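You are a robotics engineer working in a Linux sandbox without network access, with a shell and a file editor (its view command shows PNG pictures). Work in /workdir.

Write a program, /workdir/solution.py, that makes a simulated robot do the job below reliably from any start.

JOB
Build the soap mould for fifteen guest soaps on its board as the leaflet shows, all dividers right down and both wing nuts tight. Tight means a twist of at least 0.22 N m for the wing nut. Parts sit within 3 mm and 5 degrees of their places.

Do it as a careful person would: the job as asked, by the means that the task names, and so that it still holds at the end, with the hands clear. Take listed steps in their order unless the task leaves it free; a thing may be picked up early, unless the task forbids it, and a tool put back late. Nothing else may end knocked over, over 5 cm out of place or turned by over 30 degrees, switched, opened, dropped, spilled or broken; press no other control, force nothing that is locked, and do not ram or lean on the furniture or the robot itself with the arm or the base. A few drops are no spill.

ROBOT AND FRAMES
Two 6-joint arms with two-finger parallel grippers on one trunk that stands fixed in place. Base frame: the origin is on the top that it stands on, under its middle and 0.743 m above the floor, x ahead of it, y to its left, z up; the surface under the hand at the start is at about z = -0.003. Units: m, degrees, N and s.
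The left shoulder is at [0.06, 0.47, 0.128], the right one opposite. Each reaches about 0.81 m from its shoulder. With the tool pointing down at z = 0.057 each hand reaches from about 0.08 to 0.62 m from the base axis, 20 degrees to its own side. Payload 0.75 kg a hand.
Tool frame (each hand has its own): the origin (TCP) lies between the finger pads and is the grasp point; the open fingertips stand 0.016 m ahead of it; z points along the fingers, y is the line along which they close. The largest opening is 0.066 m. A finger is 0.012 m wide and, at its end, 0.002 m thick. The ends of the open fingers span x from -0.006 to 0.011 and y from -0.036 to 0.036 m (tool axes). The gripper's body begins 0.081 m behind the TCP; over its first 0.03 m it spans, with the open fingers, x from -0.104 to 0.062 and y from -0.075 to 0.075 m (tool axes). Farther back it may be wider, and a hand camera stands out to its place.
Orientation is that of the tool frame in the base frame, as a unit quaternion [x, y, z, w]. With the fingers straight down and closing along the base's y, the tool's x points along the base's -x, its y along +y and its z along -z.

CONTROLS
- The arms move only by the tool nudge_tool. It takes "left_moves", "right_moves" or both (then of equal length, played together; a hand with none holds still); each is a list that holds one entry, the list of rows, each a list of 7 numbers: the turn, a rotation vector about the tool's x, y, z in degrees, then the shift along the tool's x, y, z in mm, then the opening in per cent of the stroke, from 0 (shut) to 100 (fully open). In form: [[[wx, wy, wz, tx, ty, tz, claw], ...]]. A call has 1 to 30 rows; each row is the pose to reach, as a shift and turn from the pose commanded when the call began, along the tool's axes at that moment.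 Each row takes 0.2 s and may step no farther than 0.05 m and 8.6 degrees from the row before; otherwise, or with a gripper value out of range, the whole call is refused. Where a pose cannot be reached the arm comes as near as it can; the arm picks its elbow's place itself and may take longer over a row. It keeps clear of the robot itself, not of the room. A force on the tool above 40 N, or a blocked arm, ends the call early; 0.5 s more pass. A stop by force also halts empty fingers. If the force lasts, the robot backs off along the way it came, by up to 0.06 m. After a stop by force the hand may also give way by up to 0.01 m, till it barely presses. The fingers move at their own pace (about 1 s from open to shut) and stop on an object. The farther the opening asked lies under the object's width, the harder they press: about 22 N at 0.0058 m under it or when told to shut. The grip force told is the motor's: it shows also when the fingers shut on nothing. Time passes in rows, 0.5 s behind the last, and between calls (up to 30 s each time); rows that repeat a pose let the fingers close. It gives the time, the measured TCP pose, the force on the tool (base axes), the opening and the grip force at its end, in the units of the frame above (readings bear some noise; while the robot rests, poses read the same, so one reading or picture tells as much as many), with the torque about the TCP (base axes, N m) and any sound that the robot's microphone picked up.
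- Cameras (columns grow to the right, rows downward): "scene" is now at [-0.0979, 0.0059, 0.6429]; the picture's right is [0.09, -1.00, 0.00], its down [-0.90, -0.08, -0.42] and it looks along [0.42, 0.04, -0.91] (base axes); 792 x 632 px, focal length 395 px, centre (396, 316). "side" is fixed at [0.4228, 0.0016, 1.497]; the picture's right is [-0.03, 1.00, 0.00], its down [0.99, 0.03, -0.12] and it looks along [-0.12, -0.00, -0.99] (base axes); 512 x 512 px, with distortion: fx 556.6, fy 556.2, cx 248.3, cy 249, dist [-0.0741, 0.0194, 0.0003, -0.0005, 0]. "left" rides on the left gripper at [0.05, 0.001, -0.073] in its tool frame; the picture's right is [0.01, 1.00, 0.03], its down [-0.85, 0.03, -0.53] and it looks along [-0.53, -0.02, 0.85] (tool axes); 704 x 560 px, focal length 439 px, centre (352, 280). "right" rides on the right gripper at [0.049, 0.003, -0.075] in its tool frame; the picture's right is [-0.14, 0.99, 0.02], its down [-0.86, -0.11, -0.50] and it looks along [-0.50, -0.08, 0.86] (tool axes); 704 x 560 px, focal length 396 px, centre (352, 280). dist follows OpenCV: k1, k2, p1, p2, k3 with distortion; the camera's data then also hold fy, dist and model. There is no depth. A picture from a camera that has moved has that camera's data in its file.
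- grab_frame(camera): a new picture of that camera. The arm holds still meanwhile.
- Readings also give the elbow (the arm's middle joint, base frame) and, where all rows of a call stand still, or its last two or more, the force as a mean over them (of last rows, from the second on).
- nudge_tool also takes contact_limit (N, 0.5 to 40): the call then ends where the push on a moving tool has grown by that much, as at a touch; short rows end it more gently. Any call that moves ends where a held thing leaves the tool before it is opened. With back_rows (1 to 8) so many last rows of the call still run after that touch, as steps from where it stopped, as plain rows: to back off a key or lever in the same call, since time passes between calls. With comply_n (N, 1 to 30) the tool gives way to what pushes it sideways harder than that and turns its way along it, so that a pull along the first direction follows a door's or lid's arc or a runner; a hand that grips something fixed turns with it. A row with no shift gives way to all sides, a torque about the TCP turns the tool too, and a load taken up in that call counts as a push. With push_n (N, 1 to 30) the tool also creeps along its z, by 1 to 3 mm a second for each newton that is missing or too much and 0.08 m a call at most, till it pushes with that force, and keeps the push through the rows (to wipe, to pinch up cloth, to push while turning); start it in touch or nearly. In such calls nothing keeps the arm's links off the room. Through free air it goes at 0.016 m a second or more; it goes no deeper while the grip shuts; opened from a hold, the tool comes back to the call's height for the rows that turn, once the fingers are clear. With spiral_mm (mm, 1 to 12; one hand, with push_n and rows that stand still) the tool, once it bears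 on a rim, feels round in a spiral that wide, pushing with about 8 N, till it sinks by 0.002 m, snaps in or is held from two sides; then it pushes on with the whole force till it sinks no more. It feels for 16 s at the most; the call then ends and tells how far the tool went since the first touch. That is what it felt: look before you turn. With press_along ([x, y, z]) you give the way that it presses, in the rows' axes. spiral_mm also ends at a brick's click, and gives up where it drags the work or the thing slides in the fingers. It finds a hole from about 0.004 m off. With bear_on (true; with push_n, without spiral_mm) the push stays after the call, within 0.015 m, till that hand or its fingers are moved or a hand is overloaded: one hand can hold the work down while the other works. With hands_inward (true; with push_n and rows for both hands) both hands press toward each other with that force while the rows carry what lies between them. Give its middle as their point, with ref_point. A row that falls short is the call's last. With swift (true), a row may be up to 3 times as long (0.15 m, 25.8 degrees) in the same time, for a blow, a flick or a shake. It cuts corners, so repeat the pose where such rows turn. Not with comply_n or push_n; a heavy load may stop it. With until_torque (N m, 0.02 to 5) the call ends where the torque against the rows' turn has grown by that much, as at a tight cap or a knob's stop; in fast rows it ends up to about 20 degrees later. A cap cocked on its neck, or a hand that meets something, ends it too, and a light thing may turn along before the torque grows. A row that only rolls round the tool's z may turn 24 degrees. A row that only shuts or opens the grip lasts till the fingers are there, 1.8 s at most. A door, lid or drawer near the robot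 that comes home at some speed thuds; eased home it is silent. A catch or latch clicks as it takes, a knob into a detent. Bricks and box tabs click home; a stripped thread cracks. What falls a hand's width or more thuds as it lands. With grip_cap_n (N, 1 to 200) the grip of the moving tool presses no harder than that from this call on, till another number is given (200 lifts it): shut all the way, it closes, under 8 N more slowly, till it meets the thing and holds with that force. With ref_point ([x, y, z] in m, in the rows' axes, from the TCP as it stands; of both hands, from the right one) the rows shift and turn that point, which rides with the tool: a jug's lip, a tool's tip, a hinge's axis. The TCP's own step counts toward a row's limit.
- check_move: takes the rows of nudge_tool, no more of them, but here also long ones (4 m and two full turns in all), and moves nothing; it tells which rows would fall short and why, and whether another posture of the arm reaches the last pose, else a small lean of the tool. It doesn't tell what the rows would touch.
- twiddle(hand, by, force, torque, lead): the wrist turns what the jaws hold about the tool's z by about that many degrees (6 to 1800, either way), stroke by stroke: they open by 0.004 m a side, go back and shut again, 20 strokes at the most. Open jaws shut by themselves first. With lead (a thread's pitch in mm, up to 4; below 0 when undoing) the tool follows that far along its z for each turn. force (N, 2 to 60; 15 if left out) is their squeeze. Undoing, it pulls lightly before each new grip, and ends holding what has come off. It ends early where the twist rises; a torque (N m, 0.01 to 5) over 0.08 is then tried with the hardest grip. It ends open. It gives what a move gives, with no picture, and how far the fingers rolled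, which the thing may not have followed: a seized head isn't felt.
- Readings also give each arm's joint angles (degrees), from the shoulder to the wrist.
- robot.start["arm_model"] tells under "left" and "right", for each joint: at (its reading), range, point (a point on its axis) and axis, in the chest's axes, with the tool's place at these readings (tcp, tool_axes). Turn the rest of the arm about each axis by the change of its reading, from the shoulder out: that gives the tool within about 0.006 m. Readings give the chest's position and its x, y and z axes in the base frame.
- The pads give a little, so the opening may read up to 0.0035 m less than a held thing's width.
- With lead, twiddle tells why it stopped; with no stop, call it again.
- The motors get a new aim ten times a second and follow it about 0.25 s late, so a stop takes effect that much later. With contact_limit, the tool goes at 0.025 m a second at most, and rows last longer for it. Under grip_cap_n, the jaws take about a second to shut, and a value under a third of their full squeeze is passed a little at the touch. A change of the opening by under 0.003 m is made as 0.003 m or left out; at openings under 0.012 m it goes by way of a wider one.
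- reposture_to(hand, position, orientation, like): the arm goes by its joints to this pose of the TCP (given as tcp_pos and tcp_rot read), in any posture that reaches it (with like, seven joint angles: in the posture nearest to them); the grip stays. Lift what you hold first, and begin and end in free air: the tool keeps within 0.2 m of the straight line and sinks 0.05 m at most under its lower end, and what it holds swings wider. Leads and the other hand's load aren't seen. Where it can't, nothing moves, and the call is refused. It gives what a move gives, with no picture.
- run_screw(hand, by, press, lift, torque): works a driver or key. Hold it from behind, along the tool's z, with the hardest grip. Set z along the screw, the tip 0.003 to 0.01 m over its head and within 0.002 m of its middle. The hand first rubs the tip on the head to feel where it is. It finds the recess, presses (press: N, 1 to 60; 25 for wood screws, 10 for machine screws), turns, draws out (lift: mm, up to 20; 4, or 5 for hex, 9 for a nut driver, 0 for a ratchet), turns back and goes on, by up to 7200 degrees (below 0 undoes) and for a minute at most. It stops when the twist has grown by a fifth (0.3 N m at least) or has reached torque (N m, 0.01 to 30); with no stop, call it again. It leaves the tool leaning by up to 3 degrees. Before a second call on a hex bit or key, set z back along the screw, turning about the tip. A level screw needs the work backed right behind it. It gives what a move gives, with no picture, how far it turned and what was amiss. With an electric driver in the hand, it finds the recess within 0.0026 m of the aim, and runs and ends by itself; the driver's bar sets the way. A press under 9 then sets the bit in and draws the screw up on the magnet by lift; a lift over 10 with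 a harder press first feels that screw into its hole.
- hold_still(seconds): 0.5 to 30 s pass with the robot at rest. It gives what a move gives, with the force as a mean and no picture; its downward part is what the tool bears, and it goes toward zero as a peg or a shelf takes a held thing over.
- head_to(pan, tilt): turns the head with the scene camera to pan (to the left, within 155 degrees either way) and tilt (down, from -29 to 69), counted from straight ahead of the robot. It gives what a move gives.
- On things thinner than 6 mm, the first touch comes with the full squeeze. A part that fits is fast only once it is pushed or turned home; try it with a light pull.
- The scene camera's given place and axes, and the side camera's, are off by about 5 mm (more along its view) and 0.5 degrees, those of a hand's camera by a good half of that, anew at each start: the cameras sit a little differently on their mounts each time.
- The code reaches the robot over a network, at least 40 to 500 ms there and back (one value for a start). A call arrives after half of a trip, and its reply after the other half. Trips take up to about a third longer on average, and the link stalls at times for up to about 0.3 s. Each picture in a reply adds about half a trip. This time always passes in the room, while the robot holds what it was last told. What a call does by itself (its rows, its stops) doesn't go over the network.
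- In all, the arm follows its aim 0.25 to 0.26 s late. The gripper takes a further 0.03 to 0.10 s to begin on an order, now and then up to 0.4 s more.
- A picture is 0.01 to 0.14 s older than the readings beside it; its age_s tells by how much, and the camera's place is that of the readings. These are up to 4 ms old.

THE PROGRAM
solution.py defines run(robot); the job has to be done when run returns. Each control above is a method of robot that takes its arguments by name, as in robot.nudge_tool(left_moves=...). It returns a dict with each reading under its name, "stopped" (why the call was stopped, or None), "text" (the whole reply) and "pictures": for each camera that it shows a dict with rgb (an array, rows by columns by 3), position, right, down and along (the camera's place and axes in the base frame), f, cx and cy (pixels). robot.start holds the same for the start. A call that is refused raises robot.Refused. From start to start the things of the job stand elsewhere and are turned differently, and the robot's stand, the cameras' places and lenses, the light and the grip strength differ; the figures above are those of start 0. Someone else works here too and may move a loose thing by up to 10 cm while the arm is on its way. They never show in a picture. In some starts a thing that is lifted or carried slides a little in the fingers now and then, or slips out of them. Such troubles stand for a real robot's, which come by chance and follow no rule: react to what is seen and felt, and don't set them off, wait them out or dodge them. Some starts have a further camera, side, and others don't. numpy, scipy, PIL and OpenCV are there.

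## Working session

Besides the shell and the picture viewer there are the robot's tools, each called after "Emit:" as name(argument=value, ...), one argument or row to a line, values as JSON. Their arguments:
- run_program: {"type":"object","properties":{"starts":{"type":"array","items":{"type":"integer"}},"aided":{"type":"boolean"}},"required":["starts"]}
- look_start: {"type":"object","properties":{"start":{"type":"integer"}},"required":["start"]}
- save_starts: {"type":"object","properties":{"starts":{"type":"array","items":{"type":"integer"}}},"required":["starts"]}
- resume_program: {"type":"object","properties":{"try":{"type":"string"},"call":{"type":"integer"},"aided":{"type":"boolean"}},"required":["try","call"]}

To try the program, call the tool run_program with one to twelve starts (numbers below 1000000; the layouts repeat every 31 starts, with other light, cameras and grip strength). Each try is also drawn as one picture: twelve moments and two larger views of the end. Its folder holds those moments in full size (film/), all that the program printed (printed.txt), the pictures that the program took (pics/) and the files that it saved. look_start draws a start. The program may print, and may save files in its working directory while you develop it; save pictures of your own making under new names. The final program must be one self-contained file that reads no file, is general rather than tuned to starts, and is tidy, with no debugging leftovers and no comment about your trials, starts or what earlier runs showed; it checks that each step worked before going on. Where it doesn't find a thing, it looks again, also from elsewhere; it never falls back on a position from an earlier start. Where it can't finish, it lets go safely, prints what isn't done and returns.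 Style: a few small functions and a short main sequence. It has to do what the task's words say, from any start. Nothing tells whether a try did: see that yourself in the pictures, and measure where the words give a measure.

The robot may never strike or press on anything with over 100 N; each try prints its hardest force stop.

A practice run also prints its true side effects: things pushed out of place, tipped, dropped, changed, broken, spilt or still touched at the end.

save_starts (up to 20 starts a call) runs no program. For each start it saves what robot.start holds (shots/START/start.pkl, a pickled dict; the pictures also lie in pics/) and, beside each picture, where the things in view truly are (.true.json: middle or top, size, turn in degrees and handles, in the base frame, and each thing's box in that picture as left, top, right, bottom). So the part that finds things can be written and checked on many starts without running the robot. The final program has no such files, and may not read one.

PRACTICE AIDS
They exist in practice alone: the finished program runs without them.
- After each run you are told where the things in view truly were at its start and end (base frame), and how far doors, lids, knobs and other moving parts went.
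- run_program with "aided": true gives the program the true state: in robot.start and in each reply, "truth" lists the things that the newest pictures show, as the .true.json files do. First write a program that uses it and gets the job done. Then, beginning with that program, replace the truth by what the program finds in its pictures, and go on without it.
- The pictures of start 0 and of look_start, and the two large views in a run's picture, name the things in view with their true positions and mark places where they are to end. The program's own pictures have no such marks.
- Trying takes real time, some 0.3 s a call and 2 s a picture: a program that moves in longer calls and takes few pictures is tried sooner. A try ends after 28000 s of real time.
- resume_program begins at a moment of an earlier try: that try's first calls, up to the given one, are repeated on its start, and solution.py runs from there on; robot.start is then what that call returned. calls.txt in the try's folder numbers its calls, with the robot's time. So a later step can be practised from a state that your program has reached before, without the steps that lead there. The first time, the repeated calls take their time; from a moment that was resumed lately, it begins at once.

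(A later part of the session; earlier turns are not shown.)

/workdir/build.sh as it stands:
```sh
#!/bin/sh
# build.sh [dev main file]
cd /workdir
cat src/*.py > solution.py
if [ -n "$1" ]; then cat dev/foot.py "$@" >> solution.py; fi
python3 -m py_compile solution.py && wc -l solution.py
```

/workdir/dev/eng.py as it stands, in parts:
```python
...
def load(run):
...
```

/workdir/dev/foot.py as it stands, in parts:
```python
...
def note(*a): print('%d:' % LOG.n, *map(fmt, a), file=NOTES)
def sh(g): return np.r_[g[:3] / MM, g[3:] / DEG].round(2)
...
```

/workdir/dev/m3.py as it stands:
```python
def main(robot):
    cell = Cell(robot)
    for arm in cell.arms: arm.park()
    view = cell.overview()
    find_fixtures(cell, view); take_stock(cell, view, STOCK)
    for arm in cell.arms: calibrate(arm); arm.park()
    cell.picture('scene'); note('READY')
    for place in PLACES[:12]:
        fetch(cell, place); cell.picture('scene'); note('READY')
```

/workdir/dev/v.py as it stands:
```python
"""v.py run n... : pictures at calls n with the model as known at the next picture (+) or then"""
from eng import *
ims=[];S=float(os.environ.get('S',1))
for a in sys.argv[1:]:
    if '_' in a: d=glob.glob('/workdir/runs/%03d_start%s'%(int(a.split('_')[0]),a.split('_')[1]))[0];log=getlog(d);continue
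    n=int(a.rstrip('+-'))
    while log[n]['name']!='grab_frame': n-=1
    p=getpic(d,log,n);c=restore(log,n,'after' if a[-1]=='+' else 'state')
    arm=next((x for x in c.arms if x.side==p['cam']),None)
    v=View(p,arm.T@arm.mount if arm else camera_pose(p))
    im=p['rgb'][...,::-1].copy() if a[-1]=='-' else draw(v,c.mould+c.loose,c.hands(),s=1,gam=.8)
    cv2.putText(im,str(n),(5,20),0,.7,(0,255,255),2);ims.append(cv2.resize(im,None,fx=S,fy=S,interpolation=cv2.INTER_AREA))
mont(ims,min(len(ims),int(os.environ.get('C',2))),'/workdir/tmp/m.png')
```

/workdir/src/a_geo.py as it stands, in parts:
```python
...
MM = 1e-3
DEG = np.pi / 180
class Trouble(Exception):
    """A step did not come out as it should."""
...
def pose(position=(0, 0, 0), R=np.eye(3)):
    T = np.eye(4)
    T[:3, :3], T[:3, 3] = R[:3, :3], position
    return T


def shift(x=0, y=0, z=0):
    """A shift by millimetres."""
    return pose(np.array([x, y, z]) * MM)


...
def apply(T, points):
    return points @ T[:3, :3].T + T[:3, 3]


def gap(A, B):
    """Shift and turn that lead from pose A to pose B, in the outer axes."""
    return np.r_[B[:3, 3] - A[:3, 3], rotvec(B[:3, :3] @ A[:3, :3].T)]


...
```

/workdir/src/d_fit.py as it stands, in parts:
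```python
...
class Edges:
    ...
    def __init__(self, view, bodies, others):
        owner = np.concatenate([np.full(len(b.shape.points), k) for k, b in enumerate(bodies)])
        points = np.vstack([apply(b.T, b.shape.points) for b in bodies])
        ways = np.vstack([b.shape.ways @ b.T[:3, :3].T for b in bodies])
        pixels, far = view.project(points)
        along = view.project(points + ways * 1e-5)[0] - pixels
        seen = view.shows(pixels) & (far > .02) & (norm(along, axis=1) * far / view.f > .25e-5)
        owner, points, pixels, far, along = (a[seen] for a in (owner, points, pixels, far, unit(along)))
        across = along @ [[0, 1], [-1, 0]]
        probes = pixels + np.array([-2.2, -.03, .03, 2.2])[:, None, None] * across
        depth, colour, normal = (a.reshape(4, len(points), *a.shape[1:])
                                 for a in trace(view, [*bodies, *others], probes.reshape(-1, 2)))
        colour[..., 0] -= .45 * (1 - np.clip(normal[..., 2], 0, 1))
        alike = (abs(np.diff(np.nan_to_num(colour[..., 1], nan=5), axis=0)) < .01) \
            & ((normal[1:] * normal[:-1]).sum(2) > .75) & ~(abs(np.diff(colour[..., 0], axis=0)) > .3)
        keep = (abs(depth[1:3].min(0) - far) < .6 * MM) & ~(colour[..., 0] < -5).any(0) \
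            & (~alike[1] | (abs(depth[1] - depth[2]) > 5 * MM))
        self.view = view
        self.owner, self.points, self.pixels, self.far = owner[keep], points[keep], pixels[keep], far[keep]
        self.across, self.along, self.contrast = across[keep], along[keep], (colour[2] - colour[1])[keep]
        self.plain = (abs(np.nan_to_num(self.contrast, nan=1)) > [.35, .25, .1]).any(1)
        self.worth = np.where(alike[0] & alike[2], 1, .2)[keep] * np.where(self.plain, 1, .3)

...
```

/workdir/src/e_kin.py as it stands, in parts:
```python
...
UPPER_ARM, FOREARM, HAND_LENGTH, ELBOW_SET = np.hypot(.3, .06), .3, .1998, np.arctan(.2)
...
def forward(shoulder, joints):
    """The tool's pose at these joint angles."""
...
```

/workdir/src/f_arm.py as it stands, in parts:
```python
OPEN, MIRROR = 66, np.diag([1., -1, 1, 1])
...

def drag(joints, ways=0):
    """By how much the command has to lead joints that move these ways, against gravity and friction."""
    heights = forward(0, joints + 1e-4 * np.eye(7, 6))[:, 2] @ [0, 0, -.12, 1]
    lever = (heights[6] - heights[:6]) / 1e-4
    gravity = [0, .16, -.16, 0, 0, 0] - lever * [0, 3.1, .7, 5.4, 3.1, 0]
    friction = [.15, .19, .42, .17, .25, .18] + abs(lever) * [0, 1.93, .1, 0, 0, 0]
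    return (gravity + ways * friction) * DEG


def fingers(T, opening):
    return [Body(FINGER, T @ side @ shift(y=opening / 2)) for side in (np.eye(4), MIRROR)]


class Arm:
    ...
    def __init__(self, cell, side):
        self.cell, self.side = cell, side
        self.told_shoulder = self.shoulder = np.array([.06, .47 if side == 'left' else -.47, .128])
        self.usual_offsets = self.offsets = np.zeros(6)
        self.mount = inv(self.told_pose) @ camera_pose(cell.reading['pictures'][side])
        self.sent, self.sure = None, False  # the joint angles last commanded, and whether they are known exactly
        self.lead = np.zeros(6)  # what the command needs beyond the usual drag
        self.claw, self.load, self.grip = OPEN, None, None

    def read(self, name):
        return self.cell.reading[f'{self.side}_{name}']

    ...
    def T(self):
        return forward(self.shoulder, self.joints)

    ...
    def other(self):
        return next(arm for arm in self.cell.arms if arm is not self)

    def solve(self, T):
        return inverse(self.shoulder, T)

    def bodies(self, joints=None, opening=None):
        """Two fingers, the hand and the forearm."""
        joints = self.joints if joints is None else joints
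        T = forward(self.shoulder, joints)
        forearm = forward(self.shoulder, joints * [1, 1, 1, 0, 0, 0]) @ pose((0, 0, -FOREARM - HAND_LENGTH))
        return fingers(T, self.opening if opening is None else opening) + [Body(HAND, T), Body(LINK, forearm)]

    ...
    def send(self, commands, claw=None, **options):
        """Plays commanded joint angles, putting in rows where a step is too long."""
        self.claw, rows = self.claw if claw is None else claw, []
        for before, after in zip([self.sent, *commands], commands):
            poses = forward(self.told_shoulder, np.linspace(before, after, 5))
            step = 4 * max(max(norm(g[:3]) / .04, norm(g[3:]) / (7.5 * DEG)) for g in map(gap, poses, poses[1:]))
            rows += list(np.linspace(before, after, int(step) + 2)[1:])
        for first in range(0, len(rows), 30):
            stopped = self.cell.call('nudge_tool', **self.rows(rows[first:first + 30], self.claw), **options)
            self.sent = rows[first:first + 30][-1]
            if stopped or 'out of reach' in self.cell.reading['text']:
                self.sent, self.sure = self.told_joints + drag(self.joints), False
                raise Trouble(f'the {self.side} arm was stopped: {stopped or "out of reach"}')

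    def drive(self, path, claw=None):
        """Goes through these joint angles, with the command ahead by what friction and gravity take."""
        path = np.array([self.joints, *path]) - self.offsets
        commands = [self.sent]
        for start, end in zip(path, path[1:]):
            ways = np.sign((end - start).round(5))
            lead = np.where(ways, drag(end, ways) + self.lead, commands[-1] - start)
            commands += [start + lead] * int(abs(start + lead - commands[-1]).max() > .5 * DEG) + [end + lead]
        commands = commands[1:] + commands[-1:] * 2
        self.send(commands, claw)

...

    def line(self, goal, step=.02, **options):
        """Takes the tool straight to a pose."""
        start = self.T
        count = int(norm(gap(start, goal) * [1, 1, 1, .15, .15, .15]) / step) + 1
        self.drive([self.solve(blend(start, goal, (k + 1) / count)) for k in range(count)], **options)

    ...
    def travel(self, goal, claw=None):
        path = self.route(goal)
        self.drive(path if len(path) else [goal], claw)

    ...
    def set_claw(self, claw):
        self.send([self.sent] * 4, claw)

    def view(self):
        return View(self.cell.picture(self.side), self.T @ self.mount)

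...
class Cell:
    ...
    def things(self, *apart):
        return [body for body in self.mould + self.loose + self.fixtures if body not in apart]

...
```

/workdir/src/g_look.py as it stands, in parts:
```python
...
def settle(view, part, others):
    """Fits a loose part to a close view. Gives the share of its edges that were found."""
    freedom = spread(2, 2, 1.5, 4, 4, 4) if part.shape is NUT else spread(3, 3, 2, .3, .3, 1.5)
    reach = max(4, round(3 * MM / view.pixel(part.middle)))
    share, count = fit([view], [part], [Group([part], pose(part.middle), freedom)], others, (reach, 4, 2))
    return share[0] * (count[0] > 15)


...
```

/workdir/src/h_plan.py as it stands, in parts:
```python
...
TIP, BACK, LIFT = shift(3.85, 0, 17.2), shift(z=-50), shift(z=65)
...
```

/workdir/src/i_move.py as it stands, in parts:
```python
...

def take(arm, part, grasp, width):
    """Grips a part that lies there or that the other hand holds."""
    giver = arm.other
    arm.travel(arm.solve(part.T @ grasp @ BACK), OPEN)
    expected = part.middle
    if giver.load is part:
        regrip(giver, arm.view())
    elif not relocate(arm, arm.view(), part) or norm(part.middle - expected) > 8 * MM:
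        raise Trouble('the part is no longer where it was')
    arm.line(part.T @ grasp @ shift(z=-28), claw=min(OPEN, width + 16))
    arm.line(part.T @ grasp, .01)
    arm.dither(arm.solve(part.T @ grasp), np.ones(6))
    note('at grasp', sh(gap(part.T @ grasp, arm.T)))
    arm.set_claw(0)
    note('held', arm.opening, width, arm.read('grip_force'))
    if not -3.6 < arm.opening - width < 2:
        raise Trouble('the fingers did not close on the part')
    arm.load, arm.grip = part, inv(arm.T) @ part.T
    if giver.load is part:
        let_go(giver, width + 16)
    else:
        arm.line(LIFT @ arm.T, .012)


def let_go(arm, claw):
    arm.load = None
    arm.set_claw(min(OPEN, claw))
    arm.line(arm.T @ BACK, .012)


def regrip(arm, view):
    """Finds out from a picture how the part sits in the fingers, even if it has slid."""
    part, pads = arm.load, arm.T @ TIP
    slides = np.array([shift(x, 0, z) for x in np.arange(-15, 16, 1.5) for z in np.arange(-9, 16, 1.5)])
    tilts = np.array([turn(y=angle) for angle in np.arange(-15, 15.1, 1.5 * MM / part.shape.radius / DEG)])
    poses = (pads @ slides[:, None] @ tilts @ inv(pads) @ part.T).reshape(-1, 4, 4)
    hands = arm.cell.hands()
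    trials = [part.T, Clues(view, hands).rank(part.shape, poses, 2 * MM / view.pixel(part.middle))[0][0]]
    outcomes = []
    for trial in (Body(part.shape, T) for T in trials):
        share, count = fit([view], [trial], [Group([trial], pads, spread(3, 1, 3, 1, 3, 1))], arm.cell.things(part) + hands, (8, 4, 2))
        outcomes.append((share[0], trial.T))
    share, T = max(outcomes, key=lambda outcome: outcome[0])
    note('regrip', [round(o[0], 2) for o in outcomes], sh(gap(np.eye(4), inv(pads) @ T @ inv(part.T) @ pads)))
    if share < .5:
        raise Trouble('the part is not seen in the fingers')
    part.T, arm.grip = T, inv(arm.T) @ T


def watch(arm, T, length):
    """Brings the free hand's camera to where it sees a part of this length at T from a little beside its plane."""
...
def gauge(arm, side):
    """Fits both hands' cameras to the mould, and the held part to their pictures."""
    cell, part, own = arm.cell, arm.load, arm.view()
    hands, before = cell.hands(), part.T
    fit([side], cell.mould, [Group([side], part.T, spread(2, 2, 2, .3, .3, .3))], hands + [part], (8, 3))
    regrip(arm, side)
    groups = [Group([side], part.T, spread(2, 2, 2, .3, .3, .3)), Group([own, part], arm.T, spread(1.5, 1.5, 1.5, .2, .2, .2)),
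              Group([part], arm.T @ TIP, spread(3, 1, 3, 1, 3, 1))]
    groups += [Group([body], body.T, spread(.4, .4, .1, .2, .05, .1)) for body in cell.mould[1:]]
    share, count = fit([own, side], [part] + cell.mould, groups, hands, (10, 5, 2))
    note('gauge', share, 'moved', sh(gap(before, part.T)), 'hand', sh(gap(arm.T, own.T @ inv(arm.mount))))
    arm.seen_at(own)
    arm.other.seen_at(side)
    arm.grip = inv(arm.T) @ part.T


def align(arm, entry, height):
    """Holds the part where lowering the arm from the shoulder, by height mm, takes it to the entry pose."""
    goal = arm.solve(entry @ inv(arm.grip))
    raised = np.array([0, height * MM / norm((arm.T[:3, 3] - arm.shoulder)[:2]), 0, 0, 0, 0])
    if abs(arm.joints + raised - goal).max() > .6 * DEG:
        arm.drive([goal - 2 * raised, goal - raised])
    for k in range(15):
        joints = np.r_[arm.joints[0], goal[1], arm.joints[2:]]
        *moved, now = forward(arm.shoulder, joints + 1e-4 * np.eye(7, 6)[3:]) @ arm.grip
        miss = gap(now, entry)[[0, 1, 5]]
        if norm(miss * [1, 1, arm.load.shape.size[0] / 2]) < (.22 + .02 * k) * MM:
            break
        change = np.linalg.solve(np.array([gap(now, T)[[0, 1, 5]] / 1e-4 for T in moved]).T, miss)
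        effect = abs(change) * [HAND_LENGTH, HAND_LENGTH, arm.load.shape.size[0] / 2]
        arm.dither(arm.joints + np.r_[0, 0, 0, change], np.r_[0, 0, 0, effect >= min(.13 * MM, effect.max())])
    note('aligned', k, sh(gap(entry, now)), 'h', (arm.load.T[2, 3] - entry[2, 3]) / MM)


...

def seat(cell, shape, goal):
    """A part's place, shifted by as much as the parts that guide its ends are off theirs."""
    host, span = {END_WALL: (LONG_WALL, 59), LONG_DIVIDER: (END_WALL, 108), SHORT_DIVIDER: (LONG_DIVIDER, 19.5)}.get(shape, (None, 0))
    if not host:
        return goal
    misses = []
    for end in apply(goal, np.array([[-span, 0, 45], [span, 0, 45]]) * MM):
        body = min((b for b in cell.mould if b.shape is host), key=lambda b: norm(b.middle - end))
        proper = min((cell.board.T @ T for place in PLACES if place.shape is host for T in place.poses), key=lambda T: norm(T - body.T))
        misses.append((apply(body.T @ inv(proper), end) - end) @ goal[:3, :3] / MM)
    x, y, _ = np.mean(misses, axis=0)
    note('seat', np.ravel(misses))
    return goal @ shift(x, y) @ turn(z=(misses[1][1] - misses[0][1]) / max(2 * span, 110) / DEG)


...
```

```bash
cd /workdir && python3 - <<'E'
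s=open('src/d_fit.py').read()
s=s.replace("colour[..., 0] -= .45 *","colour[..., 0] -= .38 *")
open('src/d_fit.py','w').write(s)
s=open('src/f_arm.py').read()
a=s.index("def drag(");b=s.index("def fingers(")
s=s[:a]+s[b:]
s=s.replace('''        self.lead = np.zeros(6)  # what the command needs beyond the usual drag
''','')
a=s.index("    def drive(");b=s.index("    def line(")
s=s[:a]+'''    def command(self, joints, ways=0):
        """The command that brings joints here that move these ways; it is ahead by what gravity and friction take."""
        heights = forward(0, joints + 1e-4 * np.eye(7, 6))[:, 2] @ [0, 0, -.12, 1]
        lever = (heights[6] - heights[:6]) / 1e-4 * (1 + (1200 * self.load.shape.size.prod() if self.load else 0))
        gravity = [0, .16, -.16, 0, 0, 0] - lever * [0, 3.1, .7, 5.4, 3.1, 0]
        friction = [.15, .19, .42, .17, .2, .18] + abs(lever) * [0, 1.8, .1, 0, 0, 0]
        return joints - self.offsets + (gravity + ways * friction) * DEG

    def drive(self, path, claw=None):
        """Goes through these joint angles."""
        commands = [self.sent]
        for start, end in zip([self.joints, *path], path):
            ways = np.sign((end - start).round(5))
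            first = self.command(start, ways)
            commands += [first] * int(abs(first - commands[-1]).max() > .5 * DEG) + [self.command(end, ways)]
        self.send(commands[1:] + commands[-1:] * 2, claw)

    def dither(self, goal, chosen=1):
        """Shakes the chosen joints less and less about their goal, so that friction lets them rest there."""
        self.send([self.command(goal + share * chosen * .2 * DEG, np.clip(share, -1, 1) * chosen)
                   for share in (3, -3, 2.2, -1.5, 1, -.7, .4, -.2, 0, 0)])

'''+s[b:]
s=s.replace("self.sent, self.sure = self.told_joints + drag(self.joints), False","self.sent, self.sure = self.command(self.joints), False")
open('src/f_arm.py','w').write(s)

s=open('src/i_move.py').read()
a=s.index("def take(");b=s.index("def let_go(")
s=s[:a]+'''def take(arm, part, grasp, width):
    """Grips a part that lies there or that the other hand holds."""
    giver, expected = arm.other, part.middle
    arm.travel(arm.solve(part.T @ grasp @ BACK), OPEN)
    if giver.load is part:
        regrip(giver, arm.view())
    else:
        share = settle(arm.view(), part, arm.cell.things(part) + arm.bodies()[:2])
        note('second look', share, (part.middle - expected) / MM)
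        if share < .5:
            raise Trouble('the part is no longer where it was')
    arm.line(part.T @ grasp @ shift(z=-28), claw=min(OPEN, width + 16))
    arm.line(part.T @ grasp, .01)
    at = sh(gap(part.T @ grasp, arm.T))
    arm.set_claw(0)
    note('held', arm.opening, arm.read('grip_force'), at[:3], sh(gap(part.T @ grasp, arm.T))[:3])
    if not -2.2 < arm.opening - width < 2:
        raise Trouble('the fingers did not close on the part')
    arm.load, arm.grip = part, inv(grasp)
    if giver.load is part:
        let_go(giver, width + 16)
    else:
        arm.line(LIFT @ arm.T, .012)


'''+s[b:]
s=s.replace("    note('regrip', [round(o[0], 2) for o in outcomes], sh(gap(np.eye(4), inv(pads) @ T @ inv(part.T) @ pads)))\n","""    g = sh(gap(np.eye(4), inv(pads) @ T @ inv(part.T) @ pads))
    if abs(g).max() > 2.5 or share < .7: note('regrip', [o[0] for o in outcomes], g)
""")
s=s.replace("    note('gauge', share, 'moved', sh(gap(before, part.T)), 'hand', sh(gap(arm.T, own.T @ inv(arm.mount))))\n","    note(' gauge', share[0], sh(gap(before, part.T))[[0, 1, 2, 5]])\n")
a=s.index("def align(");b=s.index("def seat(")
s=s[:a]+'''def sink(arm, millimetres):
    """The turn of the shoulder that lowers the hand by so much."""
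    return np.array([0, millimetres * MM / norm((arm.T[:3, 3] - arm.shoulder)[:2]), 0, 0, 0, 0])


def align(arm, entry):
    """Holds the part just above where lowering the arm from the shoulder takes it to the entry pose."""
    goal = arm.solve(entry @ inv(arm.grip)) - sink(arm, 6)
    levers = np.array([HAND_LENGTH, HAND_LENGTH, arm.load.shape.size[0] / 2])
    if abs(arm.joints - goal).max() > .8 * DEG:
        arm.drive([goal - sink(arm, 4), goal])
    for k in range(10):
        *moved, now = forward(arm.shoulder, arm.joints + 1e-4 * np.eye(7, 6)[[1, 3, 4, 5, 6]]) @ arm.grip
        slopes = np.array([gap(now, T) / 1e-4 for T in moved]).T
        change = np.linalg.solve(slopes[[0, 1, 2, 5]], gap(now, entry)[[0, 1, 2, 5]])[1:]
        off = abs(change) * levers > (.2 + .03 * k) * MM
        if not off.any():
            break
        arm.dither(arm.joints + np.r_[0, 0, 0, change * off], np.r_[0, 0, 0, off])
    note(' aligned', k, 'h', (arm.load.T[2, 3] - entry[2, 3]) / MM)


def work_in(arm, target, enough):
    """Wiggles the wrist, more and more, while the arm bears down toward the target, until the part is low enough."""
    middle = arm.command(target, np.eye(6)[1])
    for size in (.4, .7, 1, 1.4):
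        if arm.load.T[2, 3] < enough[2, 3]:
            break
        arm.send([*(middle + size * DEG * np.sin(np.outer(range(12), [0, 0, 0, 1.57, 1.05, 2.3]))), middle, middle])
        note('  wiggle', size, (arm.load.T[2, 3] - enough[2, 3]) / MM)
    return arm.load.T[2, 3] < enough[2, 3]


def misfit(part, T):
    """How far, in mm, the part's farthest corner is from where it would be at T, along each axis."""
    return abs(part.points - apply(T, part.shape.points)).max(0) / MM


def slide_home(arm, goal, slide):
    """Lowers the held part into its place. Tells whether it has come to sit there."""
    align(arm, shift(z=slide) @ goal)
    target = arm.joints + sink(arm, (arm.load.T[2, 3] - goal[2, 3]) / MM - slide + 9)
    arm.drive(np.linspace(arm.joints, target, 6)[1:])
    if not work_in(arm, target, shift(z=slide - 5.5) @ goal):
        return False
    for push in (6, 18, 30):
        target = shift(z=-push) @ goal @ inv(arm.grip)
        arm.line(target, .004)
        work_in(arm, arm.solve(target), shift(z=1) @ goal)
        gauge(arm, arm.other.view())
        note('down', push, misfit(arm.load, goal), arm.read('force'))
        if misfit(arm.load, goal)[2] < 1.5:
            return True
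    return False


def insert(arm, place, goal):
    cell, part = arm.cell, arm.load
    entry = shift(z=place.slide) @ goal
    arm.travel(arm.solve(shift(z=20) @ entry @ inv(arm.grip)))
    gauge(arm, watch(arm.other, entry, part.shape.size[0]))
    for _ in range(4):
        align(arm, shift(z=place.slide) @ seat(cell, part.shape, goal))
        gauge(arm, arm.other.view())
        if slide_home(arm, seat(cell, part.shape, goal), place.slide):
            break
        note('AGAIN')
        arm.line(shift(z=12) @ entry @ inv(arm.grip), .006)
        gauge(arm, arm.other.view())
    else:
        raise Trouble(f'the {place.name} does not go in')
    arm.drive([arm.joints])
    let_go(arm, arm.opening + 8)
    cell.loose.remove(part)
    cell.mould.append(part)
    part.T = goal


'''+s[b:]
s=s.replace("    note('seat', np.ravel(misses))\n","")
open('src/i_move.py','w').write(s)
E
./build.sh dev/m3.py
```

```text
1278 solution.py
```

Emit:
run_program(
  starts=[0,2,4,9],
)

```text
start 0: the program ran to its end; ended at 39 s after 5 calls; force stops 0; side effects: none; picture: runs/013_start0/film.png
truly, at the start (base frame, m): long wall middle [0.265, 0.217, 0.019], turned -2.0 degrees; end wall middle [0.42, 0.001, 0.019], turned 78.0 degrees; long wall middle [0.339, 0.278, 0.019], turned 10.0 degrees; end wall middle [0.413, -0.164, 0.019], turned 31.0 degrees; long divider middle [0.316, -0.226, 0.027], turned 1.0 degrees; long divider middle [0.316, -0.262, 0.027], turned 1.0 degrees; short divider middle [0.317, -0.298, 0.027], turned 1.0 degrees; short divider middle [0.318, -0.334, 0.027], turned 1.0 degrees; short divider middle [0.318, -0.37, 0.027], turned 1.0 degrees; short divider middle [0.319, -0.406, 0.027], turned 1.0 degrees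; clamp bar middle [0.364, 0.357, 0.007], turned 95.0 degrees; clamp bar middle [0.308, 0.469, 0.007], turned 76.0 degrees; wing nut middle [0.111, 0.342, 0.003], turned -139.0 degrees; wing nut middle [0.186, 0.316, 0.003], turned 96.0 degrees; leaflet middle [0.618, 0.03, 0.129], turned -85.0 degrees; cornflower jar middle [0.603, -0.378, 0.053], turned -115.0 degrees
truly, at the end (base frame, m): long wall middle [0.265, 0.217, 0.019], turned -2.0 degrees; end wall middle [0.42, 0.001, 0.019], turned 78.0 degrees; long wall middle [0.339, 0.278, 0.019], turned 10.0 degrees; end wall middle [0.413, -0.164, 0.019], turned 31.0 degrees; long divider middle [0.316, -0.226, 0.027], turned 1.0 degrees; long divider middle [0.316, -0.262, 0.027], turned 1.0 degrees; short divider middle [0.317, -0.298, 0.027], turned 1.0 degrees; short divider middle [0.318, -0.334, 0.027], turned 1.0 degrees; short divider middle [0.318, -0.37, 0.027], turned 1.0 degrees; short divider middle [0.319, -0.406, 0.027], turned 1.0 degrees; clamp bar middle [0.364, 0.357, 0.007], turned 95.0 degrees; clamp bar middle [0.308, 0.469, 0.007], turned 76.0 degrees; wing nut middle [0.111, 0.342, 0.003], turned -139.0 degrees; wing nut middle [0.186, 0.316, 0.003], turned 96.0 degrees; leaflet middle [0.618, 0.03, 0.129], turned -85.0 degrees; cornflower jar middle [0.603, -0.378, 0.053], turned -115.0 degrees
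AttributeError: 'Arm' object has no attribute 'lead'. Did you mean: 'load'?

start 2: the program ran to its end; ended at 27 s after 5 calls; force stops 0; side effects: none; picture: runs/013_start2/film.png
truly, at the start (base frame, m): long wall middle [0.389, 0.291, 0.015], turned -18.0 degrees; end wall middle [0.435, 0.091, 0.015], turned 130.0 degrees; long wall middle [0.438, 0.379, 0.015], turned -5.0 degrees; end wall middle [0.449, -0.057, 0.015], turned 14.0 degrees; long divider middle [0.317, -0.122, 0.022], turned -2.0 degrees; long divider middle [0.316, -0.158, 0.022], turned -2.0 degrees; short divider middle [0.315, -0.194, 0.022], turned -2.0 degrees; short divider middle [0.314, -0.23, 0.022], turned -2.0 degrees; short divider middle [0.313, -0.266, 0.022], turned -2.0 degrees; short divider middle [0.312, -0.302, 0.022], turned -2.0 degrees; clamp bar middle [0.405, 0.426, 0.003], turned -91.0 degrees; clamp bar middle [0.437, 0.547, 0.003], turned -5.0 degrees; wing nut middle [0.196, 0.5, -0.001], turned 35.0 degrees; wing nut middle [0.181, 0.554, -0.001], turned -29.0 degrees; leaflet middle [0.638, 0.092, 0.125], turned -91.0 degrees
truly, at the end (base frame, m): long wall middle [0.389, 0.291, 0.015], turned -18.0 degrees; end wall middle [0.435, 0.091, 0.015], turned 130.0 degrees; long wall middle [0.438, 0.379, 0.015], turned -5.0 degrees; end wall middle [0.449, -0.057, 0.015], turned 14.0 degrees; long divider middle [0.317, -0.122, 0.022], turned -2.0 degrees; long divider middle [0.316, -0.158, 0.022], turned -2.0 degrees; short divider middle [0.315, -0.194, 0.022], turned -2.0 degrees; short divider middle [0.314, -0.23, 0.022], turned -2.0 degrees; short divider middle [0.313, -0.266, 0.022], turned -2.0 degrees; short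 divider middle [0.312, -0.302, 0.022], turned -2.0 degrees; clamp bar middle [0.405, 0.426, 0.003], turned -91.0 degrees; clamp bar middle [0.437, 0.547, 0.003], turned -5.0 degrees; wing nut middle [0.196, 0.5, -0.001], turned 35.0 degrees; wing nut middle [0.181, 0.554, -0.001], turned -29.0 degrees; leaflet middle [0.638, 0.092, 0.125], turned -91.0 degrees; soap flake jar middle [0.665, -0.429, 0.049], turned -142.0 degrees
AttributeError: 'Arm' object has no attribute 'lead'. Did you mean: 'load'?

start 4: the program ran to its end; ended at 37 s after 5 calls; force stops 0; side effects: none; picture: runs/013_start4/film.png
truly, at the start (base frame, m): long wall middle [0.085, 0.29, 0.021], turned 14.0 degrees; end wall middle [0.514, -0.142, 0.021], turned 92.0 degrees; long wall middle [0.129, 0.102, 0.021], turned -174.0 degrees; end wall middle [0.458, -0.192, 0.021], turned -54.0 degrees; long divider middle [0.351, -0.291, 0.028], turned 6.0 degrees; long divider middle [0.355, -0.327, 0.028], turned 6.0 degrees; short divider middle [0.359, -0.362, 0.028], turned 6.0 degrees; short divider middle [0.362, -0.398, 0.028], turned 6.0 degrees; short divider middle [0.369, -0.433, 0.028], turned 6.0 degrees; short divider middle [0.342, -0.471, 0.028], turned 6.0 degrees; clamp bar middle [0.362, 0.218, 0.009], turned -83.0 degrees; clamp bar middle [0.351, 0.407, 0.009], turned -100.0 degrees; wing nut middle [0.242, 0.232, 0.005], turned 27.0 degrees; wing nut middle [0.231, 0.385, 0.005], turned 60.0 degrees; leaflet middle [0.629, 0.045, 0.131], turned -86.0 degrees
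truly, at the end (base frame, m): long wall middle [0.085, 0.29, 0.021], turned 14.0 degrees; end wall middle [0.514, -0.142, 0.021], turned 92.0 degrees; long wall middle [0.129, 0.102, 0.021], turned -174.0 degrees; end wall middle [0.458, -0.192, 0.021], turned -54.0 degrees; long divider middle [0.351, -0.291, 0.028], turned 6.0 degrees; long divider middle [0.355, -0.327, 0.028], turned 6.0 degrees; short divider middle [0.359, -0.362, 0.028], turned 6.0 degrees; short divider middle [0.362, -0.398, 0.028], turned 6.0 degrees; short divider middle [0.369, -0.433, 0.028], turned 6.0 degrees; short divider middle [0.342, -0.471, 0.028], turned 6.0 degrees; clamp bar middle [0.362, 0.218, 0.009], turned -83.0 degrees; clamp bar middle [0.351, 0.407, 0.009], turned -100.0 degrees; wing nut middle [0.242, 0.232, 0.005], turned 27.0 degrees; wing nut middle [0.231, 0.385, 0.005], turned 60.0 degrees; leaflet middle [0.629, 0.045, 0.131], turned -86.0 degrees
AttributeError: 'Arm' object has no attribute 'lead'. Did you mean: 'load'?

start 9: the program ran to its end; ended at 39 s after 5 calls; force stops 0; side effects: none; picture: runs/013_start9/film.png
truly, at the start (base frame, m): long wall middle [0.219, 0.333, 0.015], turned 14.0 degrees; end wall middle [0.455, -0.127, 0.015], turned -114.0 degrees; long wall middle [0.459, 0.105, 0.015], turned -1.0 degrees; end wall middle [0.379, -0.341, 0.015], turned 32.0 degrees; long divider middle [0.301, -0.399, 0.022], turned -7.0 degrees; long divider middle [0.296, -0.434, 0.022], turned -7.0 degrees; short divider middle [0.292, -0.47, 0.022], turned -7.0 degrees; short divider middle [0.288, -0.506, 0.022], turned -7.0 degrees; short divider middle [0.283, -0.541, 0.022], turned -7.0 degrees; short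 divider middle [0.279, -0.577, 0.022], turned -7.0 degrees; clamp bar middle [0.407, 0.158, 0.003], turned -94.0 degrees; clamp bar middle [0.438, 0.236, 0.003], turned 107.0 degrees; wing nut middle [0.261, 0.043, -0.001], turned -151.0 degrees; wing nut middle [0.261, 0.186, -0.001], turned 108.0 degrees
truly, at the end (base frame, m): long wall middle [0.219, 0.333, 0.015], turned 14.0 degrees; end wall middle [0.455, -0.127, 0.015], turned -114.0 degrees; long wall middle [0.459, 0.105, 0.015], turned -1.0 degrees; end wall middle [0.379, -0.341, 0.015], turned 32.0 degrees; long divider middle [0.301, -0.399, 0.022], turned -7.0 degrees; long divider middle [0.296, -0.434, 0.022], turned -7.0 degrees; short divider middle [0.292, -0.47, 0.022], turned -7.0 degrees; short divider middle [0.288, -0.506, 0.022], turned -7.0 degrees; short divider middle [0.283, -0.541, 0.022], turned -7.0 degrees; short divider middle [0.279, -0.577, 0.022], turned -7.0 degrees; clamp bar middle [0.407, 0.158, 0.003], turned -94.0 degrees; clamp bar middle [0.438, 0.236, 0.003], turned 107.0 degrees; wing nut middle [0.261, 0.043, -0.001], turned -151.0 degrees; wing nut middle [0.261, 0.186, -0.001], turned 108.0 degrees; cornflower jar middle [0.562, -0.61, 0.049], turned -92.0 degrees; leaflet middle [0.614, -0.235, 0.125], turned -96.0 degrees
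AttributeError: 'Arm' object has no attribute 'lead'. Did you mean: 'load'?
```

```bash
cd /workdir; cat runs/013_start0/notes.txt; for s in 2 4 9; do echo == $s; grep -v "gauge\|aligned\|READY\|second\|held" runs/013_start$s/notes.txt; done
```

```text
5: else [goal], claw)
    ~~~~~~~~~~^^^^^^^^^^^^^^^^^^^^^^^^^^^^^^^^^^^^^
  File "solution.py", line 1249, in drive
    LOG.log[-1]['drive'] = dict(side=self.side, before=b, path=np.array(path) - self.offsets, sent=self.sent, after=self.told_joints, lead=self.lead.copy(), k=k)
                                                                                                                                           ^^^^^^^^^
AttributeError: 'Arm' object has no attribute 'lead'. Did you mean: 'load'?

5: wall 71 cpu 28 clock 39.0
== 2
5: else [goal], claw)
    ~~~~~~~~~~^^^^^^^^^^^^^^^^^^^^^^^^^^^^^^^^^^^^^
  File "solution.py", line 1249, in drive
    LOG.log[-1]['drive'] = dict(side=self.side, before=b, path=np.array(path) - self.offsets, sent=self.sent, after=self.told_joints, lead=self.lead.copy(), k=k)
                                                                                                                                           ^^^^^^^^^
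AttributeError: 'Arm' object has no attribute 'lead'. Did you mean: 'load'?

5: wall 50 cpu 18 clock 26.8
== 4
5: else [goal], claw)
    ~~~~~~~~~~^^^^^^^^^^^^^^^^^^^^^^^^^^^^^^^^^^^^^
  File "solution.py", line 1249, in drive
    LOG.log[-1]['drive'] = dict(side=self.side, before=b, path=np.array(path) - self.offsets, sent=self.sent, after=self.told_joints, lead=self.lead.copy(), k=k)
                                                                                                                                           ^^^^^^^^^
AttributeError: 'Arm' object has no attribute 'lead'. Did you mean: 'load'?

5: wall 66 cpu 28 clock 37.0
== 9
5: else [goal], claw)
    ~~~~~~~~~~^^^^^^^^^^^^^^^^^^^^^^^^^^^^^^^^^^^^^
  File "solution.py", line 1249, in drive
    LOG.log[-1]['drive'] = dict(side=self.side, before=b, path=np.array(path) - self.offsets, sent=self.sent, after=self.told_joints, lead=self.lead.copy(), k=k)
                                                                                                                                           ^^^^^^^^^
AttributeError: 'Arm' object has no attribute 'lead'. Did you mean: 'load'?

5: wall 71 cpu 29 clock 38.7
```

```bash
cd /workdir && sed -i 's/ lead=self.lead.copy(),//' dev/foot.py && ./build.sh dev/m3.py && python3 -m pyflakes solution.py 2>&1 | head
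```

```text
1278 solution.py
python3.13: No module named pyflakes
```

Emit:
run_program(
  starts=[0,2],
)

```text
start 0: the program ran to its end; ended at 553 s after 192 calls; force stops 0; side effects: mould end1 is still touched; picture: runs/014_start0/film.png
truly, at the start (base frame, m): long wall middle [0.265, 0.217, 0.019], turned -2.0 degrees; end wall middle [0.42, 0.001, 0.019], turned 78.0 degrees; long wall middle [0.339, 0.278, 0.019], turned 10.0 degrees; end wall middle [0.413, -0.164, 0.019], turned 31.0 degrees; long divider middle [0.316, -0.226, 0.027], turned 1.0 degrees; long divider middle [0.316, -0.262, 0.027], turned 1.0 degrees; short divider middle [0.317, -0.298, 0.027], turned 1.0 degrees; short divider middle [0.318, -0.334, 0.027], turned 1.0 degrees; short divider middle [0.318, -0.37, 0.027], turned 1.0 degrees; short divider middle [0.319, -0.406, 0.027], turned 1.0 degrees; clamp bar middle [0.364, 0.357, 0.007], turned 95.0 degrees; clamp bar middle [0.308, 0.469, 0.007], turned 76.0 degrees; wing nut middle [0.111, 0.342, 0.003], turned -139.0 degrees; wing nut middle [0.186, 0.316, 0.003], turned 96.0 degrees; leaflet middle [0.618, 0.03, 0.129], turned -85.0 degrees; cornflower jar middle [0.603, -0.378, 0.053], turned -115.0 degrees
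truly, at the end (base frame, m): long wall middle [0.352, -0.001, 0.035], turned -89.0 degrees; end wall middle [0.284, 0.11, 0.035], turned 1.0 degrees; long wall middle [0.22, -0.003, 0.035], turned 91.0 degrees; end wall middle [0.291, -0.111, 0.058], turned -177.0 degrees; long divider middle [0.316, -0.226, 0.027], turned 1.0 degrees; long divider middle [0.316, -0.262, 0.027], turned 1.0 degrees; short divider middle [0.317, -0.298, 0.027], turned 1.0 degrees; short divider middle [0.318, -0.334, 0.027], turned 1.0 degrees; short divider middle [0.318, -0.37, 0.027], turned 1.0 degrees; short divider middle [0.319, -0.406, 0.027], turned 1.0 degrees; clamp bar middle [0.364, 0.357, 0.007], turned 95.0 degrees; clamp bar middle [0.308, 0.469, 0.007], turned 76.0 degrees; wing nut middle [0.111, 0.342, 0.003], turned -139.0 degrees; wing nut middle [0.186, 0.316, 0.003], turned 96.0 degrees; leaflet middle [0.618, 0.03, 0.129], turned -85.0 degrees; cornflower jar middle [0.603, -0.378, 0.053], turned -115.0 degrees
<run_path>.Trouble: the part is not seen in the fingers

start 2: the program ran to its end; ended at 820 s after 296 calls; force stops 0; side effects: mould long1 is still touched; picture: runs/014_start2/film.png
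truly, at the start (base frame, m): long wall middle [0.389, 0.291, 0.015], turned -18.0 degrees; end wall middle [0.435, 0.091, 0.015], turned 130.0 degrees; long wall middle [0.438, 0.379, 0.015], turned -5.0 degrees; end wall middle [0.449, -0.057, 0.015], turned 14.0 degrees; long divider middle [0.317, -0.122, 0.022], turned -2.0 degrees; long divider middle [0.316, -0.158, 0.022], turned -2.0 degrees; short divider middle [0.315, -0.194, 0.022], turned -2.0 degrees; short divider middle [0.314, -0.23, 0.022], turned -2.0 degrees; short divider middle [0.313, -0.266, 0.022], turned -2.0 degrees; short divider middle [0.312, -0.302, 0.022], turned -2.0 degrees; clamp bar middle [0.405, 0.426, 0.003], turned -91.0 degrees; clamp bar middle [0.437, 0.547, 0.003], turned -5.0 degrees; wing nut middle [0.196, 0.5, -0.001], turned 35.0 degrees; wing nut middle [0.181, 0.554, -0.001], turned -29.0 degrees; leaflet middle [0.638, 0.092, 0.125], turned -91.0 degrees
truly, at the end (base frame, m): long wall middle [0.365, 0.101, 0.031], turned -92.0 degrees; end wall middle [0.302, 0.215, 0.031], turned -2.0 degrees; long wall middle [0.232, 0.105, 0.031], turned 88.0 degrees; end wall middle [0.294, -0.009, 0.035], turned 178.0 degrees; long divider middle [0.317, 0.103, 0.037], turned -92.0 degrees; long divider middle [0.251, 0.081, 0.121], turned -74.0 degrees; short divider middle [0.315, -0.194, 0.022], turned -2.0 degrees; short divider middle [0.314, -0.23, 0.022], turned -2.0 degrees; short divider middle [0.313, -0.266, 0.022], turned -2.0 degrees; short divider middle [0.312, -0.302, 0.022], turned -2.0 degrees; clamp bar middle [0.405, 0.426, 0.003], turned -91.0 degrees; clamp bar middle [0.437, 0.547, 0.003], turned -5.0 degrees; wing nut middle [0.196, 0.5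, -0.001], turned 35.0 degrees; wing nut middle [0.181, 0.554, -0.001], turned -29.0 degrees; leaflet middle [0.638, 0.092, 0.125], turned -91.0 degrees
<run_path>.Trouble: the part is not seen in the fingers
```

```bash
cd /workdir; cat runs/014_start0/notes.txt; for s in 2; do echo == $s; grep -v "gauge\|aligned\|READY\|second\|held" runs/014_start$s/notes.txt; done
```

```text
53: READY
55: PLAN long wall [[left .00 0]]
57: second look .85 [-.11 .30 -.66]
60: held 17.6 21.8 [-.20 .68 .19] [-.30 .68 .09]
66:  gauge .87 [-.69 -.31 1.6 .08]
72:  aligned 5 h 1.1
74:  gauge .86 [-.22 .41 -1.1 .04]
77:  aligned 2 h 8.0
81:  gauge .87 [.25 -.10 .70 .10]
81: down 6 [.42 .22 .64] [7.8 -9.7 15.7]
85: READY
89: PLAN long wall [[left .00 0]]
93: second look .91 [.08 2.1 -2.4]
96: held 17.6 22.4 [-.57 -.08 -.32] [-.70 .13 -.83]
102:  gauge .92 [-.75 .48 2.0 .26]
110:  aligned 7 h 5.6
112:  gauge .91 [-.09 -.19 .15 -.10]
120:  aligned 7 h 7.1
124:  gauge .90 [.06 .33 .18 .15]
124: down 6 [.53 .14 .49] [3.3 -9.0 14.7]
128: READY
131: PLAN end wall [[left -.02 15]]
134: second look .81 [-.61 -1.1 1.1]
137: held 11.5 22.6 [.33 1.3 -1.1] [-.28 1.1 -4.0]
143: regrip [.43 .93] [.70 .61 -5.0 -.56 .12 .32]
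143:  gauge .87 [.03 .51 5.3 -.01]
149:  aligned 5 h 9.9
151:  gauge .88 [-.17 -.04 -.21 -.06]
154:  aligned 3 h 9.8
158:  gauge .82 [-.25 .16 -.36 -.10]
158: down 6 [.21 .11 .65] [5.7 -3.8 17.2]
162: READY
165: PLAN end wall [[right -.02 15]]
167: second look .99 [-.66 -.28 -.13]
170: held 11.5 22.2 [-.46 -.18 -3.1] [-.20 -.44 -3.1]
176: regrip [.49 .98] [-.21 .25 -4.4 -1.0 -.34 .32]
176:  gauge .86 [-1.1 -.85 4.0 -.40]
180:  aligned 3 h 8.4
182:  gauge .84 [-.01 -.27 -.35 -.08]
184:  aligned 2 h 7.8
187:   wiggle .40 7.0
188:   wiggle .70 6.6
189:   wiggle 1 5.3
190:   wiggle 1.4 4.4
192: regrip [.25 .40] [1.1 .11 -10.7 -1.3 17.2 -.52]
192: , in insert
    if slide_home(arm, seat(cell, part.shape, goal), place.slide):
       ~~~~~~~~~~^^^^^^^^^^^^^^^^^^^^^^^^^^^^^^^^^^^^^^^^^^^^^^^^
  File "solution.py", line 1143, in slide_home
    gauge(arm, arm.other.view())
    ~~~~~^^^^^^^^^^^^^^^^^^^^^^^
  File "solution.py", line 1083, in gauge
    regrip(arm, side)
    ~~~~~~^^^^^^^^^^^
  File "solution.py", line 1063, in regrip
    raise Trouble('the part is not seen in the fingers')
<run_path>.Trouble: the part is not seen in the fingers

192: wall 494 cpu 66 clock 552.8
== 2
56: PLAN long wall [[left .00 0]]
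66: regrip [.97 .19] [-2.9 -.12 -2.1 .40 -.42 .04]
79:   wiggle .40 -2.1
82: down 6 [.58 .48 .38] [6.2 -8.2 17.5]
90: PLAN long wall [[left .00 0]]
120: down 6 [.69 .51 .62] [-1.1 -.20 16.6]
127: PLAN end wall [[left -.02 15]]
158: down 6 [1.1 .47 .51] [6.0 -2.9 20.5]
167: PLAN end wall [[right .03 0]]
196: down 6 [.38 .71 .31] [3.8 8.7 13.6]
204: PLAN long divider [[right .00 30]]
214: regrip [.92 .92] [-1.3 -.62 -2.7 -.13 .18 .28]
227:   wiggle .40 -.30
229:   wiggle .40 1.3
230:   wiggle .70 .39
231:   wiggle 1 -.94
233: down 6 [2.0 1.4 1.7] [1.5 1.9 10.0]
236: down 18 [1.5 1.5 .31] [3.4 .50 19.8]
243: PLAN long divider [[right -.02 15]]
271:   wiggle .40 .29
272:   wiggle .70 -2.7
274:   wiggle .40 16.7
275:   wiggle .70 16.8
276:   wiggle 1 16.8
277:   wiggle 1.4 16.6
279: regrip [.30 .94] [-.40 .84 -.97 -.02 -9.4 -.66]
279: down 6 [4.4 17.4 47.5] [9.2 20.4 20.3]
281:   wiggle .40 17.4
282:   wiggle .70 17.3
283:   wiggle 1 17.1
284:   wiggle 1.4 16.5
286: regrip [.29 .93] [.45 .73 -1.3 -.39 -8.7 -.23]
286: down 18 [5.0 18.1 47.5] [6.1 18.8 28.2]
288:   wiggle .40 16.4
289:   wiggle .70 14.7
290:   wiggle 1 7.4
291:   wiggle 1.4 5.3
293: regrip [.23 .95] [-.14 -.01 -11.6 .37 -7.8 .13]
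293: down 30 [3.3 8.6 44.3] [-4.5 -12.1 19.7]
293: AGAIN
296: regrip [.09 .11] [-14.2 -.05 -11.3 -.09 -11.7 .04]
    ~~~~~^^^^^^^^^^^^^
  File "solution.py", line 1202, in fetch
    insert(arm, place, T)
    ~~~~~~^^^^^^^^^^^^^^^
  File "solution.py", line 1162, in insert
    ~~~~~^^^^^^^^^^^^^^^^^^^^^^^
    regrip(arm, side)
    ~~~~~~^^^^^^^^^^^
  File "solution.py", line 1063, in regrip
    raise Trouble('the part is not seen in the fingers')
<run_path>.Trouble: the part is not seen in the fingers

296: wall 916 cpu 73 clock 819.6
```

```bash
cd /workdir && sed -n '/^243/,/^279/p' runs/014_start2/notes.txt | grep -v wiggle; cd dev; S=.75 C=3 python3 v.py 14_0 181+ 182+ 191 14_2 266+ 278 295
```

```text
243: PLAN long divider [[right -.02 15]]
245: second look .93 [.72 .49 -.68]
248: held 2.2 33.5 [-.00 -.18 .74] [-.18 .32 .66]
253:  gauge .88 [-.35 .66 1.6 -.31]
260:  aligned 6 h 5.2
262:  gauge .88 [-.19 -.41 -.41 .07]
269:  aligned 6 h -.26
279: regrip [.30 .94] [-.40 .84 -.97 -.02 -9.4 -.66]
```

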